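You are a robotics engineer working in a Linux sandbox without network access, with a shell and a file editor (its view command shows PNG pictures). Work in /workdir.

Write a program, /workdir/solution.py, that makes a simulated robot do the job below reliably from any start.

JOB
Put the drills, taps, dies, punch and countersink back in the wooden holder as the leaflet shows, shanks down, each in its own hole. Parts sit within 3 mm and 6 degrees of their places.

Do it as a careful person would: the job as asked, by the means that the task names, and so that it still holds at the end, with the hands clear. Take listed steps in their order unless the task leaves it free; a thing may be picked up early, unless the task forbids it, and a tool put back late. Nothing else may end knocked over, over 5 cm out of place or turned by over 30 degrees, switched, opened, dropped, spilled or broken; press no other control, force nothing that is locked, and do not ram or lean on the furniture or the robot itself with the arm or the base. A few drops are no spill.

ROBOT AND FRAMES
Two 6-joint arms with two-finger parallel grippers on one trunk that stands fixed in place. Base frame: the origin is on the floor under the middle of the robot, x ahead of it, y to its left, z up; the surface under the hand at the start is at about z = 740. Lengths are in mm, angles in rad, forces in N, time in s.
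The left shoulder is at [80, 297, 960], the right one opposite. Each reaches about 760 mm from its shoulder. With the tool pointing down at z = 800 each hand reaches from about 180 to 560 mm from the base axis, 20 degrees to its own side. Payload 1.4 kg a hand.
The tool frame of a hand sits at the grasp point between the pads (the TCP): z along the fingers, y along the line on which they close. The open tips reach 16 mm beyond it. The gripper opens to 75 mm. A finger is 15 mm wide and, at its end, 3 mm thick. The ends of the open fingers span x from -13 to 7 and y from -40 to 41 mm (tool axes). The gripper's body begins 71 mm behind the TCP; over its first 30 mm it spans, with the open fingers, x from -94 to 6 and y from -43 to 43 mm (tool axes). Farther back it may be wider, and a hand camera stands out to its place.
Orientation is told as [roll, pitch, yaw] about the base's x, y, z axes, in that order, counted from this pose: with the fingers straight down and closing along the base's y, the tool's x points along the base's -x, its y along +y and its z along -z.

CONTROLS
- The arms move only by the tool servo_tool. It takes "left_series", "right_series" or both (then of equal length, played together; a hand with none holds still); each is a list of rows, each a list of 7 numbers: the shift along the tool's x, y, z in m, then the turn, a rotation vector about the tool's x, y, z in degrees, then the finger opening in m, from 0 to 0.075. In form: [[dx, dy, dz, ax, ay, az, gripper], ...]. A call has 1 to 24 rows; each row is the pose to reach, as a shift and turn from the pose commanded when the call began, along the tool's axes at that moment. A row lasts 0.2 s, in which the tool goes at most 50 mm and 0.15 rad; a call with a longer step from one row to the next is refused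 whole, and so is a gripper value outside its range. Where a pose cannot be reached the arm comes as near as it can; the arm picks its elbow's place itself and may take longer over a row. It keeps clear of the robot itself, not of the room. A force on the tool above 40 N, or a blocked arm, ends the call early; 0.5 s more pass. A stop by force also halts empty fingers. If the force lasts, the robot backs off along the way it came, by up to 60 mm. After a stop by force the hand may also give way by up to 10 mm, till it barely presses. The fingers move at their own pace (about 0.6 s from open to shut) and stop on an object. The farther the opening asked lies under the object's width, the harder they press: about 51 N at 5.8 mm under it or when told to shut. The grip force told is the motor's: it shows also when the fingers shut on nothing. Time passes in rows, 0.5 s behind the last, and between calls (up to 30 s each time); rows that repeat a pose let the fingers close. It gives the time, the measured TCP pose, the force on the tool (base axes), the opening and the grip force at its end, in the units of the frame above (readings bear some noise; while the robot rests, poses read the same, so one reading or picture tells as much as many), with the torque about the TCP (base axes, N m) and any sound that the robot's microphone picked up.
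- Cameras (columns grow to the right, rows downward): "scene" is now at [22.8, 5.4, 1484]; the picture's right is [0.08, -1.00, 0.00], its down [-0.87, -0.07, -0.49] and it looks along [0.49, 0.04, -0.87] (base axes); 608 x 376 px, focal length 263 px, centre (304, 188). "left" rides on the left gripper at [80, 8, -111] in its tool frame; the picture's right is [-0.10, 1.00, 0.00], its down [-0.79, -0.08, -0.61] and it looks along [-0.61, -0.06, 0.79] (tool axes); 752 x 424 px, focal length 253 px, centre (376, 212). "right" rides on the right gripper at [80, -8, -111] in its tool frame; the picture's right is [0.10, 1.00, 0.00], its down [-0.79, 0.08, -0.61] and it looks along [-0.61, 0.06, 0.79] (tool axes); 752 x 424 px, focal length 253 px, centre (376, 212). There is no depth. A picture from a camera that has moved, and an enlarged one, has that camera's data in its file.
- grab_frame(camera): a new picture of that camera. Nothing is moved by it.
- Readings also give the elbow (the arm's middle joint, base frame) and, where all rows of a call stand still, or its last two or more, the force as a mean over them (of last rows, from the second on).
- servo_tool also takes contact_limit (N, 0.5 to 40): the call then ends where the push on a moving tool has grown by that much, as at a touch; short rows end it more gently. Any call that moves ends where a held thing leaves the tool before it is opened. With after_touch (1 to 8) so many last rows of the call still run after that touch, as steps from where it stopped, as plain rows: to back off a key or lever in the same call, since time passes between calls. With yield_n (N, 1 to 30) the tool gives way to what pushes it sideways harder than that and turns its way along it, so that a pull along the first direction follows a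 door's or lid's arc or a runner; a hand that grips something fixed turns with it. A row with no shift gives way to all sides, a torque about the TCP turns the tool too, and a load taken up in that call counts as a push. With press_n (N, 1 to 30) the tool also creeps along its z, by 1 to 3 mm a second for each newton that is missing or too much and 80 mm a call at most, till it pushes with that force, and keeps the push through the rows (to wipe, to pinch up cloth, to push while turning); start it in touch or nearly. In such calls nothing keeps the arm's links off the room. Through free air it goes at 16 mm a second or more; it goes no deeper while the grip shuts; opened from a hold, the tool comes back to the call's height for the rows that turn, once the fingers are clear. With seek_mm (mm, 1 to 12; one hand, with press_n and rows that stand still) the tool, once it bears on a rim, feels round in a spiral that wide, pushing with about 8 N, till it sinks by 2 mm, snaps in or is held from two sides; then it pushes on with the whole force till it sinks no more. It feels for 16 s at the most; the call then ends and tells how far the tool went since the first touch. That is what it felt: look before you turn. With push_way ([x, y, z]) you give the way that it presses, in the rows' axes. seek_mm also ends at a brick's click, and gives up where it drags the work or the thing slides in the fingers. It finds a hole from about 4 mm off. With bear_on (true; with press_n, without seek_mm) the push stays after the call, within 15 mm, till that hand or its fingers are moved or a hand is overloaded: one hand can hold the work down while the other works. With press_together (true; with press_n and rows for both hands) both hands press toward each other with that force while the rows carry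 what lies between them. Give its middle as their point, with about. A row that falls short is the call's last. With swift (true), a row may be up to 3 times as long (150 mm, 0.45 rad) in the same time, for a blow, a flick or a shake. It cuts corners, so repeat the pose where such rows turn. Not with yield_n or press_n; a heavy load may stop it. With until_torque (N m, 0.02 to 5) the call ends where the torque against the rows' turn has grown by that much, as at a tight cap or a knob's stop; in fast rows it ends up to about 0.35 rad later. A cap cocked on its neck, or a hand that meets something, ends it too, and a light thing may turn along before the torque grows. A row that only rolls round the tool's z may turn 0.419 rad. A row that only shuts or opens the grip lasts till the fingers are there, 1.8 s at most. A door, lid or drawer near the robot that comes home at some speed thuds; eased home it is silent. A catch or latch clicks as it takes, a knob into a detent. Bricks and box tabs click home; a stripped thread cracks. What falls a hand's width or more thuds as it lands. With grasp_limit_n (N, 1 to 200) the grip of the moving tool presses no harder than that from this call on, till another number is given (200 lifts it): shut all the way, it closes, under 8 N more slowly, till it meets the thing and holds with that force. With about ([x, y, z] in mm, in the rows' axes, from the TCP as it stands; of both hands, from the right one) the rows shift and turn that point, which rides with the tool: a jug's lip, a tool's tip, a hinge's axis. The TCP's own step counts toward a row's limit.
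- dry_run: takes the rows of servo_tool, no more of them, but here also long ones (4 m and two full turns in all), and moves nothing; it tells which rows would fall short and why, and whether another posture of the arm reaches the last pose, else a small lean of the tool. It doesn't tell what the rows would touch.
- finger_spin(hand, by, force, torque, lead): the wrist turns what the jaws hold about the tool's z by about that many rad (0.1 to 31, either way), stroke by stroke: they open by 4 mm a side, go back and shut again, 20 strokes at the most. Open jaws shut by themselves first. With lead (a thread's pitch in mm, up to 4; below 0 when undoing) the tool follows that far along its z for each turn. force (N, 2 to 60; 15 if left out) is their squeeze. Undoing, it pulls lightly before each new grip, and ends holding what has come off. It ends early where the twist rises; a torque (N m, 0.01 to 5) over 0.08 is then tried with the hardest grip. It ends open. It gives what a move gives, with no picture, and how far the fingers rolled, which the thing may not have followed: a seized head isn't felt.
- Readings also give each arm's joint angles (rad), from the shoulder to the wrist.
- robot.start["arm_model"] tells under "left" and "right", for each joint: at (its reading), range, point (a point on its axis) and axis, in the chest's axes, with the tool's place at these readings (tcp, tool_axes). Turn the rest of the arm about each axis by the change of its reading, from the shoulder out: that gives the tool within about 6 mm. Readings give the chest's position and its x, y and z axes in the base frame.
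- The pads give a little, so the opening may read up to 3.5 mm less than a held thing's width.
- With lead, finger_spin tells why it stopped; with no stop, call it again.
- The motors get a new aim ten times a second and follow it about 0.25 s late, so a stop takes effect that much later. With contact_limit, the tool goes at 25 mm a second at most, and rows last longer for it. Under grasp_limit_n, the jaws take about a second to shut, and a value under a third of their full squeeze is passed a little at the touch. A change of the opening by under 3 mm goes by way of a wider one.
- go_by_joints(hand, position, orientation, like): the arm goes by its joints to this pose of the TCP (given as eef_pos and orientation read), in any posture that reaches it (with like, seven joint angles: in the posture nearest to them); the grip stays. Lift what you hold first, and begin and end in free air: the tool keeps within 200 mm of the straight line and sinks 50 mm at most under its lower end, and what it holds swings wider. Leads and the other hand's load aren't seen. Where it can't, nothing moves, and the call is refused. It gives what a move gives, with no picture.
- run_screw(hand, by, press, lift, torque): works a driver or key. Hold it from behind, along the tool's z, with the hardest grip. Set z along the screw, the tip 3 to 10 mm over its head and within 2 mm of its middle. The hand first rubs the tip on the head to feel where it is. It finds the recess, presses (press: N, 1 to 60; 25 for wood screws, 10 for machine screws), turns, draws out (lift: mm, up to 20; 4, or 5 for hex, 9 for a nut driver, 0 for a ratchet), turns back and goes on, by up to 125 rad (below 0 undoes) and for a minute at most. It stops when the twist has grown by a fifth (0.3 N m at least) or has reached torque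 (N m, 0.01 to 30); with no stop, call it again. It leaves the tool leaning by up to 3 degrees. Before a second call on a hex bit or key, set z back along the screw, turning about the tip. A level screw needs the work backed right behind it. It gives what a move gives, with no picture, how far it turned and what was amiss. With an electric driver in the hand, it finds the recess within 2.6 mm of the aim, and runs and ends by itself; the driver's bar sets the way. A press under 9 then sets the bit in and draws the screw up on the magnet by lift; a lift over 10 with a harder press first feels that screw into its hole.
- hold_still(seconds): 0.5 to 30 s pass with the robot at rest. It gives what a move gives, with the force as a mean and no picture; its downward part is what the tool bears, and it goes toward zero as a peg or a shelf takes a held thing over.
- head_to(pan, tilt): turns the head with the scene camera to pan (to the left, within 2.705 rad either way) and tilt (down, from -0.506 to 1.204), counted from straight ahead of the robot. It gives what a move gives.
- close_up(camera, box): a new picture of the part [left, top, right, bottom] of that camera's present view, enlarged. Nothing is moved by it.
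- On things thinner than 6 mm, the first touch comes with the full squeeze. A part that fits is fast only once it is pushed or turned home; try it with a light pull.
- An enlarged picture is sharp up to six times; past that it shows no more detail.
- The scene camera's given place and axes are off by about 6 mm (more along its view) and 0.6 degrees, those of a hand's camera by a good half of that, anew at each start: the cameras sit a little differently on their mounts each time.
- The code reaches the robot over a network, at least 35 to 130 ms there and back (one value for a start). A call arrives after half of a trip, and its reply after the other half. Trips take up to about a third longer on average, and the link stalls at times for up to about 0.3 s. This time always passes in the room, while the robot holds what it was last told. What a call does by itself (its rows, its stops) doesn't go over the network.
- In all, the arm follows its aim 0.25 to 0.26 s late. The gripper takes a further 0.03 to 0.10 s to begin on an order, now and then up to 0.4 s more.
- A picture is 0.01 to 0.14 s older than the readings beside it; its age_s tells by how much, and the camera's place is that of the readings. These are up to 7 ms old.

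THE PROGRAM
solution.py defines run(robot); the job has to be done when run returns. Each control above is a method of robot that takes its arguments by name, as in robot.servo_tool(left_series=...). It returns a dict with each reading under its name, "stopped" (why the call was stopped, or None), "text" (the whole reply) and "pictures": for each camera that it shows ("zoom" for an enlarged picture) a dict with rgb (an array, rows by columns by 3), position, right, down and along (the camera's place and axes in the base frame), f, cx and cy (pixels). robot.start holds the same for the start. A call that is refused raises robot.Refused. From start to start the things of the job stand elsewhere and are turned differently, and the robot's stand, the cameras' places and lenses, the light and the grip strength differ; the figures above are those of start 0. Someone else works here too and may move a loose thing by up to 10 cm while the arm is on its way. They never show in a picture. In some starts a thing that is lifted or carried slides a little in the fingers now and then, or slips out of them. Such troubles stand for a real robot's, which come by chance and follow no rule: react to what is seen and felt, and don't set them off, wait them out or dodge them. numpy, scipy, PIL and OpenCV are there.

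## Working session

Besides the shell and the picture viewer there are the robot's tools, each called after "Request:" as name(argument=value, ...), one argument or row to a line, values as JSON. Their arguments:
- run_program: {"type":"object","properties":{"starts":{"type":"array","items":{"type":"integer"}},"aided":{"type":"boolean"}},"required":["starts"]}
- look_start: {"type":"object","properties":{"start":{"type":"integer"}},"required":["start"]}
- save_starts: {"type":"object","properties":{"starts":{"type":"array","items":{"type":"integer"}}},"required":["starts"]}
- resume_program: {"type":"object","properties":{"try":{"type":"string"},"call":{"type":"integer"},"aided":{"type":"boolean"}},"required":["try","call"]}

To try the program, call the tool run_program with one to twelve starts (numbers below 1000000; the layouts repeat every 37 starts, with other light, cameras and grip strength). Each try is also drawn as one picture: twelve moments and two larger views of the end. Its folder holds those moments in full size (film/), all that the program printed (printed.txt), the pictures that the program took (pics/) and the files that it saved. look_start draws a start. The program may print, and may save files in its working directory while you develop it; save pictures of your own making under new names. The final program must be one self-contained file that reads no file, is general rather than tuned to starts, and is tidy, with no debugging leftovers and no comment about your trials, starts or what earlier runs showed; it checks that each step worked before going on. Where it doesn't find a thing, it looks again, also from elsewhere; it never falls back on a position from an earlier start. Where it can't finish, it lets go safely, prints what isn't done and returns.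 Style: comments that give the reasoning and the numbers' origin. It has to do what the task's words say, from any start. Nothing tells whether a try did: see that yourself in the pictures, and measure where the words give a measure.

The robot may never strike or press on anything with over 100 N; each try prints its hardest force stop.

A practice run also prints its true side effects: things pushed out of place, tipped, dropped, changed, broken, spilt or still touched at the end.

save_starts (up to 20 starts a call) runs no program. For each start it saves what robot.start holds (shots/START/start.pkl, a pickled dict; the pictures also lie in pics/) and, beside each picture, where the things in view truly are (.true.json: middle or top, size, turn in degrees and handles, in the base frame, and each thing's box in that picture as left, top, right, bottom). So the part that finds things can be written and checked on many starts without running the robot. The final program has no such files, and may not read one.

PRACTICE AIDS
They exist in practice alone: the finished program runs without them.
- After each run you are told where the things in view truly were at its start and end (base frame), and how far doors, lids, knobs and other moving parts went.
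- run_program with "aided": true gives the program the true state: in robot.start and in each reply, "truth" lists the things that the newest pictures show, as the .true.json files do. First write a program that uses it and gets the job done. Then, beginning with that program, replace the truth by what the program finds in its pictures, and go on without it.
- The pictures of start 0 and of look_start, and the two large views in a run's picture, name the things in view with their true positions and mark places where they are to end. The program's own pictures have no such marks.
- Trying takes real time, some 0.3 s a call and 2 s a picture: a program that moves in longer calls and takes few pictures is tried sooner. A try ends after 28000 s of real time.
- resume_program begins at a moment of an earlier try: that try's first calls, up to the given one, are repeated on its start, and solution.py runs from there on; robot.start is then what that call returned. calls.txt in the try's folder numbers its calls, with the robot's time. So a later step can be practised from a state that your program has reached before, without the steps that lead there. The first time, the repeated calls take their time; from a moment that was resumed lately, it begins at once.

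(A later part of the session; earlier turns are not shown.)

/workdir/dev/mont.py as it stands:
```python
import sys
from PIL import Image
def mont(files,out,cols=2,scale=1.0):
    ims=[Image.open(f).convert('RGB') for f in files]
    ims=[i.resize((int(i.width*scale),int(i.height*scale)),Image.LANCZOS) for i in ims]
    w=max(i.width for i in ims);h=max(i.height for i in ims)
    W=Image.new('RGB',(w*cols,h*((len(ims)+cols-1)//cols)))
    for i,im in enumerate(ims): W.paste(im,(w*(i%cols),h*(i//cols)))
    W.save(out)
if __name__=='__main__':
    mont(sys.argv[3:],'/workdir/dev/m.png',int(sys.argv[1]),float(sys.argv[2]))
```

Request:
run_program(
  starts=[22],
)

```text
start 22: the program ran to its end; ended at 36 s after 47 calls; force stops 0; side effects: none; picture: runs/012_start22/film.png
truly, at the start (base frame, mm): smallest twist drill middle [582.0, 295.0, 782.0], turned -76.0 degrees; smallest thread tap middle [486.0, 315.0, 773.0], turned -36.0 degrees; small twist drill middle [496.0, 274.0, 784.0], turned 4.0 degrees; small thread tap middle [571.0, 336.0, 780.0], turned 44.0 degrees; large twist drill middle [614.0, 347.0, 789.0], turned 84.0 degrees; large thread tap middle [624.0, 306.0, 782.0], turned 124.0 degrees; largest twist drill middle [443.0, 304.0, 798.0], turned 164.0 degrees; largest thread tap middle [539.0, 285.0, 785.0], turned -156.0 degrees; red dot punch middle [529.0, 326.0, 789.0], turned -116.0 degrees; gold countersink middle [415.0, 149.0, 767.0], turned -94.0 degrees; smallest thread die middle [406.0, 22.0, 744.0], turned 67.0 degrees; small thread die middle [429.0, -170.0, 745.0], turned -30.0 degrees; large thread die middle [510.0, -131.0, 747.0], turned -170.0 degrees; largest thread die middle [409.0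, -59.0, 749.0], turned 95.0 degrees; pin link middle [395.0, -378.0, 760.0], turned -83.0 degrees; roller link middle [420.0, -470.0, 754.0], turned -76.0 degrees
truly, at the end (base frame, mm): smallest twist drill middle [582.0, 295.0, 782.0], turned -76.0 degrees; smallest thread tap middle [486.0, 315.0, 773.0], turned -36.0 degrees; small twist drill middle [496.0, 274.0, 784.0], turned 4.0 degrees; small thread tap middle [571.0, 336.0, 780.0], turned 44.0 degrees; large twist drill middle [614.0, 347.0, 789.0], turned 84.0 degrees; large thread tap middle [624.0, 306.0, 782.0], turned 124.0 degrees; largest twist drill middle [443.0, 304.0, 798.0], turned 164.0 degrees; largest thread tap middle [539.0, 285.0, 785.0], turned -156.0 degrees; red dot punch middle [529.0, 326.0, 789.0], turned -116.0 degrees; gold countersink middle [415.0, 149.0, 767.0], turned -94.0 degrees; smallest thread die middle [406.0, 22.0, 744.0], turned 67.0 degrees; small thread die middle [429.0, -170.0, 745.0], turned -30.0 degrees; large thread die middle [510.0, -131.0, 747.0], turned -170.0 degrees; largest thread die middle [409.0, -59.0, 749.0], turned 95.0 degrees; leaflet middle [693.0, -39.0, 887.0], turned -85.0 degrees; white wash rack middle [534.0, 305.0, 752.0], turned -76.0 degrees
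go [300, -190, 960] [-0.9  0.8  0.9] [ 0.1 -0.1 -0.1] None
go [300, 190, 960] [1.3 1.9 0.8] [-0.1  0.1  0.1] None
look [ 0.   0.2 -0.5] [-0. -0. -0.] [503.6134238448105] 701
look [-0.5  0.3 -0.4] [-0.  -0.1 -0. ] [485.19852898877787] 701
go [450, 260, 920] [-1.7 -0.7 -0.5] [ 0.2 -0.2  0.1] None
look [ 0.2 -3.6  3.1] [-0.2  0.  -0. ] [473.72041942284727] 500
go [450, 200, 870] [-1.7 -0.5 -2.2] [-0.3  0.4 -0.1] None
look [0.7 2.2 0.3] [0.4 0.2 0.3] [132.83948054706462] 221
go [400, 160, 850] [-0.1 -0.9  2.3] [ 0.2 -0.3 -0.2] None
look [ 1.3 -0.7 -2. ] [ 0.3 -0.  -0.2] [561.1148276690969] 701
go [560, 60, 880] [ 0.3  0.7 -0.7] [0.  0.1 0. ] None
look [-3.1  0.1  0.3] [ 0.2  0.1 -0. ] [386.47156579742347] 378
go [561.1  58.2 846.3] [-0.1 -0.4 -2.6] [0.  0.3 0.1] None
go [556.1  62.5 853.3] [-1.   0.6 -1.2] [ 0.2  0.1 -0.4] None
go [560.9  61.8 850.3] [ 0.7 -1.2  0. ] [-0.4 -0.1  0.4] None
go [563.5  62.5 846. ] [ 0.8 -0.  -0. ] [ 0.1 -0.3 -0.4] None
go [562.9  56.3 851.8] [-0.8  2.7 -3.5] [0.3 0.4 0.6] None
go [557.4  62.9 850.3] [ 0.1 -0.1  2.1] [ 0.1  0.2 -0.2] None
go [558.4  59.4 846.2] [-1.1 -0.2 -1.8] [ 0.1 -0.1  0.2] None
look [ 0.8  3.1 -2. ] [0.1 0.1 0.1] [461.0] 459
go [557.   61.4 851.2] [-0.8 -0.5  1.3] [-0.1  0.1 -0.7] None
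look [ 0.1  0.2 -0.8] [-0.   0.   0.2] [451.2195536078764] 457
go [560.9  59.1 854. ] [ 1.7 -1.2  3.5] [-0.5 -0.7  0.4] None
look [ 0.1 -0.1  2.3] [-0.1 -0.1 -0.1] [398.0] 412
go [563.8  61.5 851.2] [-0.6 -0.4 -0.4] [ 0.1  0.3 -0.3] None
look [-1.8 -2.5 -0.8] [ 0.   0.1 -0.3] [435.9467018841372] 442
go [560.8  59.6 848.5] [-1.4 -1.  -0.2] [-0.1  0.4  0. ] None
look [1.7 2.9 1.1] [ 0.  -0.2  0.3] [433.0] 451
go [560.9  60.1 849.2] [ 1.2  0.2 -0.5] [-0.  -0.2  0.2] None
look [-0.  -0.1 -0.2] [-0.1  0.  -0.1] [426.0] 442
go [559.9  61.6 851.7] [ 0.5 -0.3 -0.2] [-0.1  0.1 -0. ] None
look [-0.  -0.2 -0. ] [-0. -0. -0.] [432.0] 446
go [559.4  60.3 849.3] [ 1.3 -2.4  3. ] [-0.4 -0.3  0.5] None
look [ 0.   0.7 -0.4] [ 0.1 -0.   0. ] [419.0359568643168] 434
go [560.4  59.4 849.6] [ 0.8 -1.5  1.5] [-0.4 -0.  -0.1] None
look [-0.2 -0.5  0.3] [-0. -0.  0.] [420.0] 437
go [561.6  58.9 850.5] [-0.5 -1.6  0.9] [-0.3  0.2  0. ] None
look [ 0.1  0.4 -0.3] [ 0.  -0.   0.1] [418.0] 436
```

```bash
cd /workdir; d=$(ls -d runs/*|tail -1); head -26 $d/printed.txt; ls $d/pics/*zoom.png; python3 dev/mont.py 2 1.2 $d/pics/*zoom.png
```

```text
go [300, -190, 960] [-0.9  0.8  0.9] [ 0.1 -0.1 -0.1] None
go [300, 190, 960] [1.3 1.9 0.8] [-0.1  0.1  0.1] None
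look [ 0.   0.2 -0.5] [-0. -0. -0.] [503.6134238448105] 701
look [-0.5  0.3 -0.4] [-0.  -0.1 -0. ] [485.19852898877787] 701
go [450, 260, 920] [-1.7 -0.7 -0.5] [ 0.2 -0.2  0.1] None
look [ 0.2 -3.6  3.1] [-0.2  0.  -0. ] [473.72041942284727] 500
go [450, 200, 870] [-1.7 -0.5 -2.2] [-0.3  0.4 -0.1] None
look [0.7 2.2 0.3] [0.4 0.2 0.3] [132.83948054706462] 221
go [400, 160, 850] [-0.1 -0.9  2.3] [ 0.2 -0.3 -0.2] None
look [ 1.3 -0.7 -2. ] [ 0.3 -0.  -0.2] [561.1148276690969] 701
go [560, 60, 880] [ 0.3  0.7 -0.7] [0.  0.1 0. ] None
look [-3.1  0.1  0.3] [ 0.2  0.1 -0. ] [386.47156579742347] 378
go [561.1  58.2 846.3] [-0.1 -0.4 -2.6] [0.  0.3 0.1] None
go [556.1  62.5 853.3] [-1.   0.6 -1.2] [ 0.2  0.1 -0.4] None
go [560.9  61.8 850.3] [ 0.7 -1.2  0. ] [-0.4 -0.1  0.4] None
go [563.5  62.5 846. ] [ 0.8 -0.  -0. ] [ 0.1 -0.3 -0.4] None
go [562.9  56.3 851.8] [-0.8  2.7 -3.5] [0.3 0.4 0.6] None
go [557.4  62.9 850.3] [ 0.1 -0.1  2.1] [ 0.1  0.2 -0.2] None
go [558.4  59.4 846.2] [-1.1 -0.2 -1.8] [ 0.1 -0.1  0.2] None
look [ 0.8  3.1 -2. ] [0.1 0.1 0.1] [461.0] 459
go [557.   61.4 851.2] [-0.8 -0.5  1.3] [-0.1  0.1 -0.7] None
look [ 0.1  0.2 -0.8] [-0.   0.   0.2] [451.2195536078764] 457
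go [560.9  59.1 854. ] [ 1.7 -1.2  3.5] [-0.5 -0.7  0.4] None
look [ 0.1 -0.1  2.3] [-0.1 -0.1 -0.1] [398.0] 412
go [563.8  61.5 851.2] [-0.6 -0.4 -0.4] [ 0.1  0.3 -0.3] None
look [-1.8 -2.5 -0.8] [ 0.   0.1 -0.3] [435.9467018841372] 442
runs/012_start22/pics/008_zoom.png
runs/012_start22/pics/011_zoom.png
runs/012_start22/pics/014_zoom.png
```

View /workdir/dev/m.png

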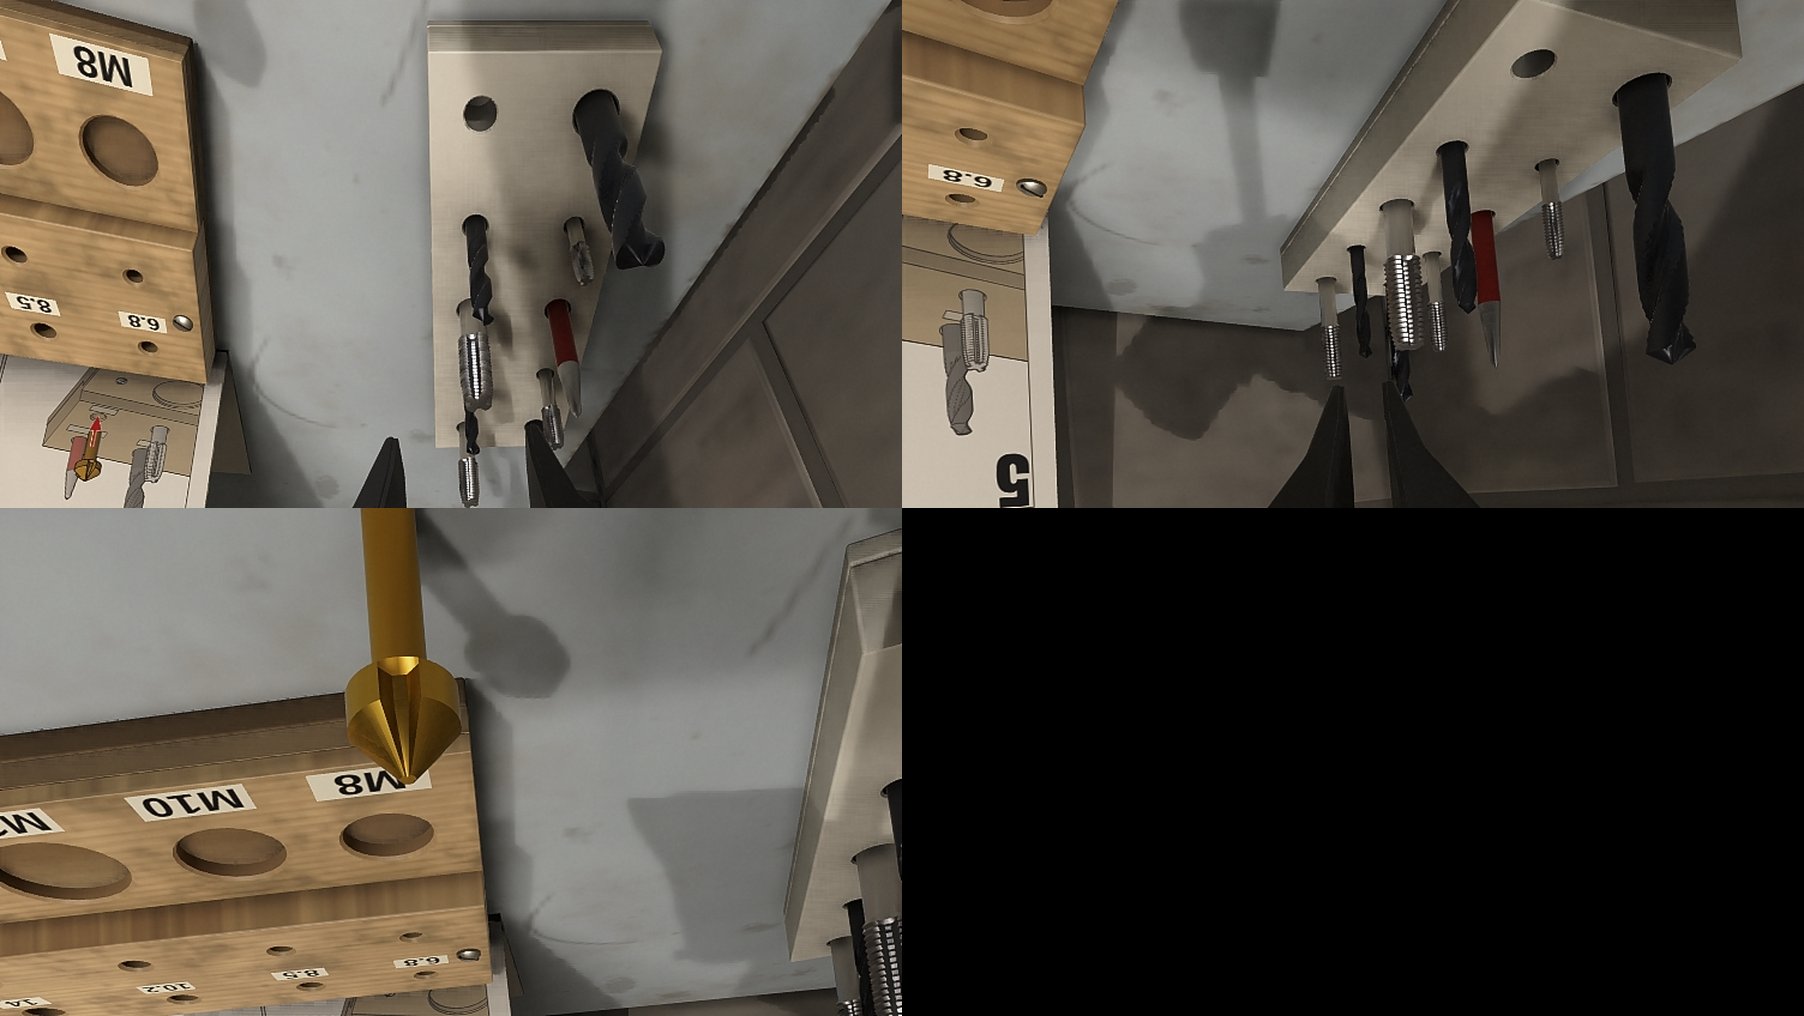

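```bash
cd /workdir && ls dev dev/src runs && cat dev/build.sh
```

```text
dev:
__pycache__
ba0.py
ba1.py
ba2.py
build.sh
cams.py
exp1.py
exp_head.py
find0.py
grip0.py
holders.json
id0.py
id1.py
kin0.py
layouts.py
lib.py
log22.pkl
log22b.pkl
m.png
m0.png
m1.png
m2.png
mont.py
rect1.py
src

dev/src:
10_geometry.py
20_things.py
30_edges.py
40_arm.py

runs:
002_start1
004_start22
005_start10
005_start15
005_start16
005_start2
005_start21
005_start3
006_start21
007_start15
008_start22
009_start22
010_start22
011_start22
012_start22
#!/bin/bash
cd /workdir; cat dev/src/*.py > dev/lib.py; cp dev/lib.py solution.py
[ -n "$1" ] && cat "$1" >> solution.py
python3 -m py_compile solution.py
```

```bash
cd /workdir && cat dev/src/10_geometry.py dev/src/20_things.py
```

```text
import numpy as np
import cv2
from scipy.optimize import least_squares
from scipy.spatial.transform import Rotation

UP = np.array([0.0, 0.0, 1.0])
TOOL_DOWN = np.diag([-1.0, 1.0, -1.0])      # the tool's axes at orientation zero


# ---------------------------------------------------------------------------------------
# Poses: 4 x 4 matrices, lengths in mm
# ---------------------------------------------------------------------------------------

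def frame(axes=None, origin=(0, 0, 0)):
    pose = np.eye(4)
    if axes is not None:
        pose[:3, :3] = axes
    pose[:3, 3] = origin
    return pose


def turn(vector):
    return cv2.Rodrigues(np.asarray(vector, float))[0]


def turn_vector(axes):
    return Rotation.from_matrix(axes).as_rotvec()


def inverse(pose):
    return frame(pose[:3, :3].T, -pose[:3, :3].T @ pose[:3, 3])


def carry(pose, points):
    return np.asarray(points, float) @ pose[:3, :3].T + pose[:3, 3]


def flat_frame(x, y, z, yaw):
    return frame(turn([0, 0, yaw]), (x, y, z))


def yaw_of(pose):
    return np.arctan2(pose[1, 0], pose[0, 0])


def nudged(pose, step):
    """The pose shifted by step[:3] and turned about its origin by step[3:] (base axes)."""
    return frame(turn(step[3:]) @ pose[:3, :3], pose[:3, 3] + step[:3])


def offset(pose, target):
    """The step that nudged() needs to take pose to target."""
    return np.r_[target[:3, 3] - pose[:3, 3], turn_vector(target[:3, :3] @ pose[:3, :3].T)]


def shifted(pose, shift):
    return frame(pose[:3, :3], pose[:3, 3] + shift)


def hand_axes(heading, lean):
    """Tool axes with level jaws: the fingers lean by `lean` degrees from straight down
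    toward `heading` (degrees from the base's x); the camera trails behind them."""
    return turn([0, 0, np.radians(heading)]) @ turn([0, -np.radians(lean), 0]) @ TOOL_DOWN


def unit(vectors):
    return vectors / np.maximum(np.linalg.norm(vectors, axis=-1, keepdims=True), 1e-9)


def norm(vector):
    return float(np.linalg.norm(vector))


# ---------------------------------------------------------------------------------------
# The things of the job, measured in enlarged pictures. Heights count from the bench.
# ---------------------------------------------------------------------------------------

BENCH_Z = 740.0

# The holder's frame: origin under the M8 tap's hole, x toward the leaflet, y to the left.
COLUMNS = (0.0, -46.0, -98.0, -156.0, -210.0)
DRILL_ROW, TAP_ROW, DIE_ROW = 42.0, 0.0, -48.0
UPPER_TIER, LOWER_TIER = 28.0, 15.9
HOLDER_LEFT, HOLDER_RIGHT = 25.8, -233.9
HOLDER_FRONT, HOLDER_STEP, HOLDER_BACK = -86.0, -20.0, 61.7
CHAMFER = 1.1                               # at the mouth of every hole and pocket
BORE_PLAY, POCKET_PLAY = 0.72, 1.47         # on the diameter
BORE_FLOOR, POCKET_FLOOR = 6.0, 11.0
LABELS = (                                  # x, y, height, size along x, size along y
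    *((25.3, y, UPPER_TIER, 9.3, 20.1) for y in COLUMNS[:4]),
    *((-78.2, y, LOWER_TIER, 12.2, 30.1) for y in COLUMNS[:4]),
    (25.3, COLUMNS[4], UPPER_TIER, 9.3, 32.2), (-12.8, COLUMNS[4], UPPER_TIER, 9.3, 22.2))

# The wash rack's frame: origin under its middle, x along it.
RACK_HALF = (108.0, 40.0)
RACK_TOP, RACK_FLOOR = 25.0, 5.0
RACK_SLOTS = tuple((x, y) for x in (-88.0, -44.0, 0.0, 44.0, 88.0) for y in (21.0, -21.0))


class Part:
    """A round part. outline lists (height over its foot, radius); seat is the mouth of its
    hole in the holder's frame."""

    def __init__(self, name, kind, outline, row, column):
        self.name, self.kind = name, kind
        self.outline = np.array(outline, float)
        self.length, self.radius = self.outline[-1, 0], self.outline[:, 1].max()
        self.shank = self.outline[0, 1]
        self.seat = np.array([row, COLUMNS[column], LOWER_TIER if kind == "die" else UPPER_TIER])
        self.depth = self.seat[2] - (POCKET_FLOOR if kind == "die" else BORE_FLOOR)
        self.foot = None        # middle of its underside in the base frame, while it stands
        self.state = "missing"  # then "rack", "bench", "held" or "seated"


def make_parts():
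    """The parts in the order of the leaflet's steps."""
    def drill(column, width, length):
        return Part(f"{width} mm drill", "drill", [(0, width / 2), (length, width / 2)],
                    DRILL_ROW, column)

    def tap(column, width, shank, neck, length):
        return Part(f"M{width} tap", "tap", [(0, shank / 2), (neck, shank / 2), (neck, width / 2),
                                             (length, width / 2)], TAP_ROW, column)

    def die(column, thread, width, height):
        return Part(f"M{thread} die", "die", [(0, width / 2), (height, width / 2)], DIE_ROW, column)

    return [drill(3, 14, 107), drill(2, 10.2, 89), drill(1, 8.5, 79), drill(0, 6.8, 74),
            Part("punch", "punch", [(0, 5), (66, 5), (89, 1)], DRILL_ROW, 4),
            tap(3, 16, 12, 48, 80), tap(2, 12, 9, 46, 75), tap(1, 10, 7, 46, 70), tap(0, 8, 6, 34, 56),
            Part("countersink", "countersink", [(0, 5), (36, 5), (38, 10), (44, 10), (54, 1)], TAP_ROW, 4),
            die(3, 16, 45, 18), die(2, 12, 38, 14), die(1, 10, 30, 11), die(0, 8, 25, 9)]
```

```bash
cd /workdir && cat dev/src/30_edges.py dev/src/40_arm.py dev/exp1.py
```

```text
# ---------------------------------------------------------------------------------------
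# Pictures, and fitting known edges to them
# ---------------------------------------------------------------------------------------

LIGHT, BLUE, WARM = 0, 1, 2     # channels: brightness, blue (paper on wood), red less blue


class View:
    """A picture with its lens. `camera` is the camera's pose, as told until it is fitted."""

    def __init__(self, picture):
        self.rgb = picture["rgb"].astype(np.float32)
        self.size = np.array(self.rgb.shape[1::-1])
        self.f = picture["f"]
        self.centre = np.array([picture["cx"], picture["cy"]]) - 0.5    # in array indices
        axes = np.array([picture["right"], picture["down"], picture["along"]]).T
        self.camera = frame(Rotation.from_matrix(axes).as_matrix(), picture["position"])
        smooth = cv2.GaussianBlur(self.rgb, (0, 0), 0.7)
        self.channels = np.dstack([smooth.mean(axis=2), smooth[..., 2],
                                   smooth[..., 0] - smooth[..., 2]])

    def project(self, points, camera=None):
        """Pixels of the points; those behind the lens are sent far outside the picture."""
        camera = self.camera if camera is None else camera
        local = (points - camera[:3, 3]) @ camera[:3, :3]
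        pixels = self.centre + self.f * local[..., :2] / np.maximum(local[..., 2:], 1.0)
        return np.where(local[..., 2:] > 15, pixels, -1e4)

    def rays(self, pixels):
        flat = (np.asarray(pixels, float) - self.centre) / self.f
        return unit(np.concatenate([flat, np.ones_like(flat[..., :1])], -1)) @ self.camera[:3, :3].T

    def shows(self, pixels, margin=2):
        return np.all((pixels >= margin) & (pixels < self.size - 1 - margin), axis=-1)

    def sample(self, image, pixels):
        if not len(pixels):
            return np.zeros(pixels.shape[:-1] + image.shape[2:])
        grid = pixels.astype(np.float32).reshape(len(pixels), -1, 2)
        values = cv2.remap(image, grid, None, cv2.INTER_LINEAR, borderMode=cv2.BORDER_REPLICATE)
        return values.reshape(pixels.shape[:-1] + image.shape[2:])


class Edges:
    """Points on a thing's edges, each with the edge's direction, the way to its inner side,
    the channel that shows it and whether that rises (1), falls (-1) or does either (0)
    toward the inside."""

    def __init__(self, rows=()):
        self.rows = np.vstack([np.zeros((0, 12)), *rows])
        self.points, self.along, self.inward = np.split(self.rows[:, :9], 3, axis=1)
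        self.channel = self.rows[:, 9].astype(int)
        self.rise, self.weight = self.rows[:, 10], self.rows[:, 11]

    def __len__(self):
        return len(self.rows)

    def __add__(self, other):
        return Edges([self.rows, other.rows])

    def only(self, keep):
        return Edges([self.rows[keep]])

    def placed(self, pose):
        axes = pose[:3, :3].T
        return Edges([np.c_[carry(pose, self.points), self.along @ axes, self.inward @ axes,
                            self.rows[:, 9:]]])


def edge_rows(points, along, inward, channel, rise, weight=1.0):
    same = np.ones((len(points), 1))
    return np.c_[points, same * along, same * inward, same * [channel, rise, weight]]


def line_edge(start, end, inward, channel, rise, spacing=2.5, weight=1.0):
    start, end = np.asarray(start, float), np.asarray(end, float)
    count = max(2, int(norm(end - start) / spacing))
    share = (np.arange(count)[:, None] + 1.0) / (count + 1)      # corners are left out
    return edge_rows(start + share * (end - start), unit(end - start), inward, channel, rise, weight)


def circle_edge(centre, radius, channel, rise, count=16, weight=1.0):
    angle = np.arange(count) * 2 * np.pi / count
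    out = np.c_[np.cos(angle), np.sin(angle), np.zeros(count)]
    return edge_rows(centre + radius * out, np.cross(UP, out), -out, channel, rise, weight)


def edge_pixels(view, edges, camera=None):
    """Where the edge points fall in the picture, and the inward normals there."""
    pixels = view.project(edges.points, camera)
    along = view.project(edges.points + 0.1 * edges.along, camera) - pixels
    inward = view.project(edges.points + 0.1 * edges.inward, camera) - pixels
    normals = unit(along[:, ::-1] * [1, -1])
    return pixels, normals * np.where(np.sum(normals * inward, 1) < 0, -1, 1)[:, None]


def edge_contrast(view, edges, pixels, normals, steps):
    """Slope of each edge's channel across it at the steps, relative to the brightness there,
    so that light and shade count alike."""
    spots = pixels[:, None] + steps[None, :, None] * normals[:, None]
    ahead = view.sample(view.channels, spots + 0.75 * normals[:, None])
    behind = view.sample(view.channels, spots - 0.75 * normals[:, None])
    slope = np.take_along_axis(ahead - behind, edges.channel[:, None, None], 2)[..., 0]
    slope = np.where(edges.rise[:, None] == 0, np.abs(slope), slope * edges.rise[:, None])
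    return slope / (ahead[..., LIGHT].mean(axis=1, keepdims=True) + 20)


def find_edges(view, edges, reach, camera=None):
    """Search `reach` pixels to both sides of each edge point. Gives the pixels found, the
    normals, and weights that are zero where nothing shows."""
    pixels, normals = edge_pixels(view, edges, camera)
    steps = np.arange(-reach - 0.5, reach + 0.51, 0.5)
    contrast = edge_contrast(view, edges, pixels, normals, steps)
    peak = (contrast[:, 1:-1] >= contrast[:, :-2]) & (contrast[:, 1:-1] > contrast[:, 2:])
    favour = np.exp(-0.5 * (steps[1:-1] / reach) ** 2)
    best = np.argmax(np.where(peak, contrast[:, 1:-1] * favour, -1), axis=1)
    index = np.arange(len(best))
    before, top, after = (contrast[index, best + k] for k in range(3))
    fine = 0.25 * (before - after) / np.minimum(before - 2 * top + after, -1e-6)
    found = pixels + (steps[best + 1] + np.clip(fine, -0.25, 0.25))[:, None] * normals
    # Grain and wood figure give slopes up to about 0.03; true edges 0.1 and more.
    weights = np.clip((top - 0.03) / 0.09, 0, 1) * peak[index, best] * view.shows(found)
    return found, normals, weights * edges.weight


def fit_edges(view, models, place, start, prior, reaches):
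    """Fit parameters so that the models' edges meet the picture's. place(parameters) gives
    the camera's pose in each model's frame; prior is the inverse covariance round `start`.
    Gives the parameters, their new inverse covariance, and for each model the weight of its
    points that were met."""
    values = np.array(start, float)
    points = [edges.points for edges in models]
    for reach in reaches:
        hits = [find_edges(view, edges, reach, camera) for edges, camera in zip(models, place(values))]
        found, normals, weights = (np.concatenate(column) for column in zip(*hits))

        def misses(trial):
            pixels = np.vstack([view.project(*pair) for pair in zip(points, place(trial))])
            return np.sum((pixels - found) * normals, axis=1)

        miss = misses(values)
        slopes = np.array([misses(values + 1e-5 * e) - miss for e in np.eye(len(values))]).T / 1e-5
        for _ in range(4):
            robust = weights / (1 + (miss / (0.35 * reach)) ** 2) ** 2
            # Neighbouring points err alike, so each counts as good to one pixel only.
            information = prior + slopes.T @ (robust[:, None] * slopes)
            step = -np.linalg.solve(information, slopes.T @ (robust * miss) + prior @ (values - start))
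            values, miss = values + step, miss + slopes @ step
    met = np.split(weights * (np.abs(miss) < 0.5 * reaches[-1]), np.cumsum([len(p) for p in points]))
    return values, information, [float(share.sum()) for share in met[:-1]]


def top_rim(left, right, front, back, height, eye, against, sides="fblr", spacing=6.0):
    """The rim of a block's top. Where it hides the side under it, it stands against the
    background in the channel and sense `against`; elsewhere the top is the brighter face."""
    rows = []
    for side, start, end, inward in (("f", (front, left), (front, right), (1, 0, 0)),
                                     ("b", (back, left), (back, right), (-1, 0, 0)),
                                     ("l", (front, left), (back, left), (0, -1, 0)),
                                     ("r", (front, right), (back, right), (0, 1, 0))):
        if side in sides:
            hidden = (eye[:2] - start) @ inward[:2] > 0
            rows.append(line_edge((*start, height), (*end, height), inward,
                                  *(against if hidden else (LIGHT, 1)), spacing))
    return rows


def holder_edges(eye, parts):
    """The holder's labels, open holes and rims as seen from eye (in its frame)."""
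    rows = []
    for x, y, z, deep, wide in LABELS:
        for s in (-1, 1):
            rows += [line_edge((x + s * deep / 2, y - wide / 2, z), (x + s * deep / 2, y + wide / 2, z),
                               (-s, 0, 0), BLUE, 1),
                     line_edge((x - deep / 2, y + s * wide / 2, z), (x + deep / 2, y + s * wide / 2, z),
                               (0, -s, 0), BLUE, 1)]
    for part in parts:
        if part.state != "seated":
            play, count = (POCKET_PLAY, 24) if part.kind == "die" else (BORE_PLAY, 16)
            rows.append(circle_edge(part.seat - CHAMFER * UP, part.shank + play / 2, LIGHT, -1, count))
    rows += top_rim(HOLDER_LEFT, HOLDER_RIGHT, HOLDER_STEP, HOLDER_BACK, UPPER_TIER, eye, (WARM, 1))
    rows += top_rim(HOLDER_LEFT, HOLDER_RIGHT, HOLDER_FRONT, HOLDER_STEP, LOWER_TIER, eye, (WARM, 1), "flr")
    return Edges(rows)


def search_turn(view, edges, span, rolls=(0.0,)):
    """The turn of the camera, by up to `span` rad, under which most edges (given in the base
    frame) are met: a start for fit_edges when the camera's axes are far off."""
    shrink = min(1.0, 260 / view.f)
    channels = cv2.resize(view.channels, None, fx=shrink, fy=shrink, interpolation=cv2.INTER_AREA)
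    level = cv2.GaussianBlur(channels[..., LIGHT], (0, 0), 3)[..., None] + 20
    slopes = [cv2.GaussianBlur(cv2.Sobel(channels, -1, *order) / 8 / level, (0, 0), 1.2)
              for order in ((1, 0), (0, 1))]
    normals = edge_pixels(view, edges)[1] * edges.rise[:, None]
    local = carry(inverse(view.camera), edges.points)
    grid = np.arange(-span, span + 1e-6, 0.009)
    turns = np.array([(a, b, c) for a in grid for b in grid for c in rolls])
    scores = []
    for batch in np.array_split(turns, 1 + len(turns) // 300):
        turned = local @ Rotation.from_rotvec(batch).as_matrix()
        pixels = view.centre + view.f * turned[..., :2] / np.maximum(turned[..., 2:], 1)
        inside = view.shows(pixels)
        column, row = np.moveaxis(((pixels + 0.5) * shrink * inside[..., None]).astype(int), -1, 0)
        across = sum(slope[row, column, edges.channel] * normals[:, k] for k, slope in enumerate(slopes))
        scores.append(np.sum(np.clip(across, -0.04, 0.04) * inside, axis=1))
    return view.camera[:3, :3] @ turns[np.argmax(np.concatenate(scores))]


# ---------------------------------------------------------------------------------------
# An arm: its kinematics, the error of its readings, and moves that allow for its friction
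# ---------------------------------------------------------------------------------------

JOINTS = [0, 1, 3, 4, 5, 6]     # the third of the seven listed joints is a dummy
# How far each joint trails its aim when it has been moving (rad), from slow ramps up and down.
# The shoulder's share grows with its load, so it is given per 500 mm of reach.
TRAIL = np.array([0.0045, 0.018, 0.008, 0.006, 0.008, 0.009])
ROW_MM, ROW_RAD = 32.0, 0.10    # under the limits of a row, with room for the trail


class Arm:
    """The true pose is taken as that of the read joint angles plus six offsets, and a shift of
    the arm's base. These nine errors are a Kalman state which every picture corrects."""

    def __init__(self, robot, side):
        self.robot, self.side = robot, side
        start = robot.start
        model = start["arm_model"][side]
        chest = frame(np.array(start["chest axes"]).T, start["chest position"])
        self.home = np.array(model["at"])[JOINTS]
        self.limits = np.array(model["range"])[JOINTS]
        self.limits[2, 0] = 0.45        # a straighter elbow adds no reach and steers badly
        self.points = carry(chest, np.array(model["point"])[JOINTS])
        self.axes = unit(np.array(model["axis"])[JOINTS] @ chest[:3, :3].T)
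        self.tool = chest @ frame(Rotation.from_matrix(np.array(model["tool_axes"]).T).as_matrix(),
                                  model["tcp"])
        self.base = self.points[0, :2]
        self.error = np.zeros(9)
        self.spread = np.diag([0.03, 0.02, 0.02, 0.04, 0.04, 0.03, 10, 10, 5]) ** 2
        self.angles = self.home.copy()
        self.take(start)
        self.aim = self.angles.copy()   # joint angles of the commanded pose
        self.opening = self.gap
        self.mount = inverse(self.told) @ View(start["pictures"][side]).camera

    def forward(self, angles):
        """The tool's pose and its Jacobian."""
        axes, origin = np.eye(3), np.zeros(3)
        ways, pivots = np.empty((6, 3)), np.empty((6, 3))
        for i, angle in enumerate(angles - self.home):
            ways[i], pivots[i] = axes @ self.axes[i], axes @ self.points[i] + origin
            axes = axes @ turn(self.axes[i] * angle)
            origin = pivots[i] - axes @ self.points[i]
        pose = frame(axes, origin) @ self.tool
        return pose, np.vstack([np.cross(ways, pose[:3, 3] - pivots).T, ways.T])

    def backward(self, pose, guess):
        """Joint angles for a pose by damped Newton steps, and whether they reach it."""
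        angles, scale = np.array(guess, float), np.array([1, 1, 1, 250, 250, 250])
        for _ in range(25):
            now, slopes = self.forward(angles)
            miss = np.r_[pose[:3, 3] - now[:3, 3],
                         cv2.Rodrigues(pose[:3, :3] @ now[:3, :3].T)[0][:, 0]] * scale
            if norm(miss) < 0.02:
                return angles, True
            slopes = slopes * scale[:, None]
            step = np.linalg.solve(slopes.T @ slopes + 4 * np.eye(6), slopes.T @ miss)
            angles += step * min(1, 0.5 / np.abs(step).max())
            angles[2] = max(angles[2], 0.25)        # keeps the elbow up
        return angles, False

    def angles_for(self, pose, guess=None):
        """The readings at which the tool truly is at pose, and the room left to the joints'
        ends (rad; negative if it cannot be reached)."""
        if guess is None:
            guess = self.home.copy()
            way, start = pose[:2, 3] - self.base, self.tool[:2, 3] - self.base
            guess[0] += self.axes[0, 2] * (np.arctan2(*way[::-1]) - np.arctan2(*start[::-1]))
            guess[1:] = 0.7, 1.2, 1.0, np.pi / 2, 0.0
        angles, reached = self.backward(shifted(pose, -self.error[6:]), guess + self.error[:6])
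        angles -= self.error[:6]
        room = min((angles - self.limits[:, 0]).min(), (self.limits[:, 1] - angles).min())
        return angles, room if reached else -1.0

    def pose(self, error=None):
        """Where the tool truly is."""
        error = self.error if error is None else error
        return shifted(self.forward(self.angles + error[:6])[0], error[6:])

    def take(self, reply):
        """Note a reply's readings. The joint angles come from the pose, which is read finer."""
        side = self.side
        axes = Rotation.from_euler("xyz", reply[side + "_orientation"]).as_matrix() @ TOOL_DOWN
        self.told = frame(axes, reply[side + "_eef_pos"])
        angles = self.backward(self.told, np.array(reply[side + "_joint angles"])[JOINTS])[0]
        # The offsets drift with posture and load, and backlash shifts them at each reversal.
        moved = np.abs(angles - self.angles)
        drift = 0.0025 * min(1.0, moved.max() / 0.01) + 0.008 * np.minimum(moved, 1.0)
        self.spread[:6, :6] += np.diag(drift ** 2)
        self.angles = angles
        self.gap = reply[side + "_finger_gap"]
        self.force = np.array(reply[side + "_force"])
        self.stopped = reply["stopped"]

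    def trail(self):
        reach = norm(self.told[:2, 3] - self.base)
        return TRAIL * [1, np.clip(reach / 500, 0.5, 1.3), 1, 1, 1, 1]

    def play(self, aims, opening=None, **options):
        """Send joint aims as rows of servo_tool."""
        self.opening = self.opening if opening is None else opening
        begin = inverse(self.forward(self.aim)[0])
        steps = [begin @ self.forward(aim)[0] for aim in aims]
        rows = [[*(step[:3, 3] / 1000).tolist(), *np.degrees(turn_vector(step[:3, :3])).tolist(),
                 float(np.clip(self.opening, 0, 75)) / 1000] for step in steps]
        self.take(self.robot.servo_tool(**{self.side + "_series": rows}, **options))
        self.aim = aims[-1].copy()

    def move(self, target, opening=None, row_mm=ROW_MM, **options):
        """Take the tool on a straight line to the true pose `target`. Each joint is aimed
        ahead by its trail, in the direction in which it is going."""
        start = self.pose()
        step = offset(start, target)
        count = int(np.ceil(max(norm(step[:3]) / row_mm, norm(step[3:]) / ROW_RAD, 1)))
        trail = self.trail()
        lead = np.clip(self.aim - self.angles, -trail, trail)
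        angles, turning_point, aims = self.angles, self.angles.copy(), []
        going = np.zeros(6)
        for i in range(1, count + 1):
            angles = self.angles_for(nudged(start, step * i / count), angles)[0]
            change = angles - turning_point
            moves = np.abs(change) > 0.0015         # less than that is lost in stick and slip
            going = np.where(moves, np.sign(change), going)
            turning_point = np.where(moves, angles, turning_point)
            aims.append(angles + np.where(going != 0, going * trail, lead))
        for first in range(0, count, 24):
            self.play(aims[first:first + 24], opening, **options)
            if self.stopped:
                self.aim = self.angles.copy()
                return False
        # The commanded pose cannot be read. A joint that has moved lies about its trail
        # behind it, which keeps the estimate from wandering.
        self.aim += 0.6 * np.abs(going) * (self.angles + going * trail - self.aim)
        self.aim = np.clip(self.aim, self.angles - 1.8 * trail, self.angles + 1.8 * trail)
        return True

    def grip(self, opening, rows=3, **options):
        self.play([self.aim] * rows, opening, **options)

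    def picture(self, box=None):
        """A view from this hand's camera, enlarged to box, placed by the present estimate."""
        if box is None:
            view = View(self.robot.grab_frame(camera=self.side)["pictures"][self.side])
        else:
            view = View(self.robot.close_up(camera=self.side, box=list(box))["pictures"]["zoom"])
        view.camera = self.pose() @ self.mount
        return view


import pickle
np.set_printoptions(linewidth=200,suppress=True,precision=1)
def run(robot):
    L,R=Arm(robot,'left'),Arm(robot,'right'); parts=make_parts(); H=flat_frame(538,140,740,0); log=[]
    def look(a,first=False,zoom=()):
        v=a.picture(); E=holder_edges(carry(inverse(H),v.camera[:3,3]),parts).placed(H); start=a.error.copy(); P=np.linalg.inv(a.spread)
        if first:
            w=search_turn(v,E.only(v.shows(v.project(E.points),-30)),.11,np.radians([-4,-2,0,2,4])); C=nudged(v.camera,np.r_[0,0,0,w])
            x,I,met=fit_edges(v,[E],lambda x:[nudged(C,x)],np.zeros(6),np.diag([1/200]*3+[200]*3),(8,6,5,4,3,2)); C=nudged(C,x)
            Lc=np.linalg.cholesky(P).T
            a.error=least_squares(lambda e:np.r_[offset(a.pose(e)@a.mount,C)*[1,1,1,300,300,300],Lc@(e-start)],start).x
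        x,I,met=fit_edges(v,[E],lambda e:[a.pose(e)@a.mount],a.error,P,(5,3,2,1.5))
        before=a.pose(); a.error=x; a.spread=np.linalg.inv(I); d=offset(before,a.pose()); print('look',d[:3],np.degrees(d[3:]),met,v.shows(v.project(E.points)).sum())
        v.camera=a.pose()@a.mount; log.append((v,a.gap,a.pose()))
        for b in zoom: log.append((a.picture(b),a.gap,a.pose()))
    def go(a,h,l,p,g=None,**k):
        T=frame(hand_axes(h,l),p); a.move(T,g,**k); d=offset(T,a.pose()); print('go',p,d[:3],np.degrees(d[3:]),a.stopped)
    go(R,0,15,[300,-190,960],30); go(L,0,15,[300,190,960],30)
    look(L,True);look(R,True)
    go(L,20,20,[450,260,920]); look(L,zoom=[[188,0,564,212]])
    go(L,40,50,[450,200,870],10); look(L,zoom=[[188,20,564,232]])
    go(L,0,45,[400,160,850]); look(L,zoom=[[238,20,514,175]])
    go(L,-25,30,[560,60,880],10); look(L)
    rng=np.random.default_rng(0)
    for i in range(10):
        p=np.array([560,60,850])+rng.uniform(-4,4,3); go(L,-25,30,p.round(1))
        if i>5: look(L)
    for i in range(6):
        p=np.array([560,60,850])+rng.uniform(-2,2,3); L.move(frame(hand_axes(-25,30),p+[0,4,18])); go(L,-25,30,p.round(1),row_mm=6); look(L)
    pickle.dump([(dict(v.__dict__,channels=None,rgb=v.rgb.astype('u1')),g,T) for v,g,T in log],open('log.pkl','wb'))
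```

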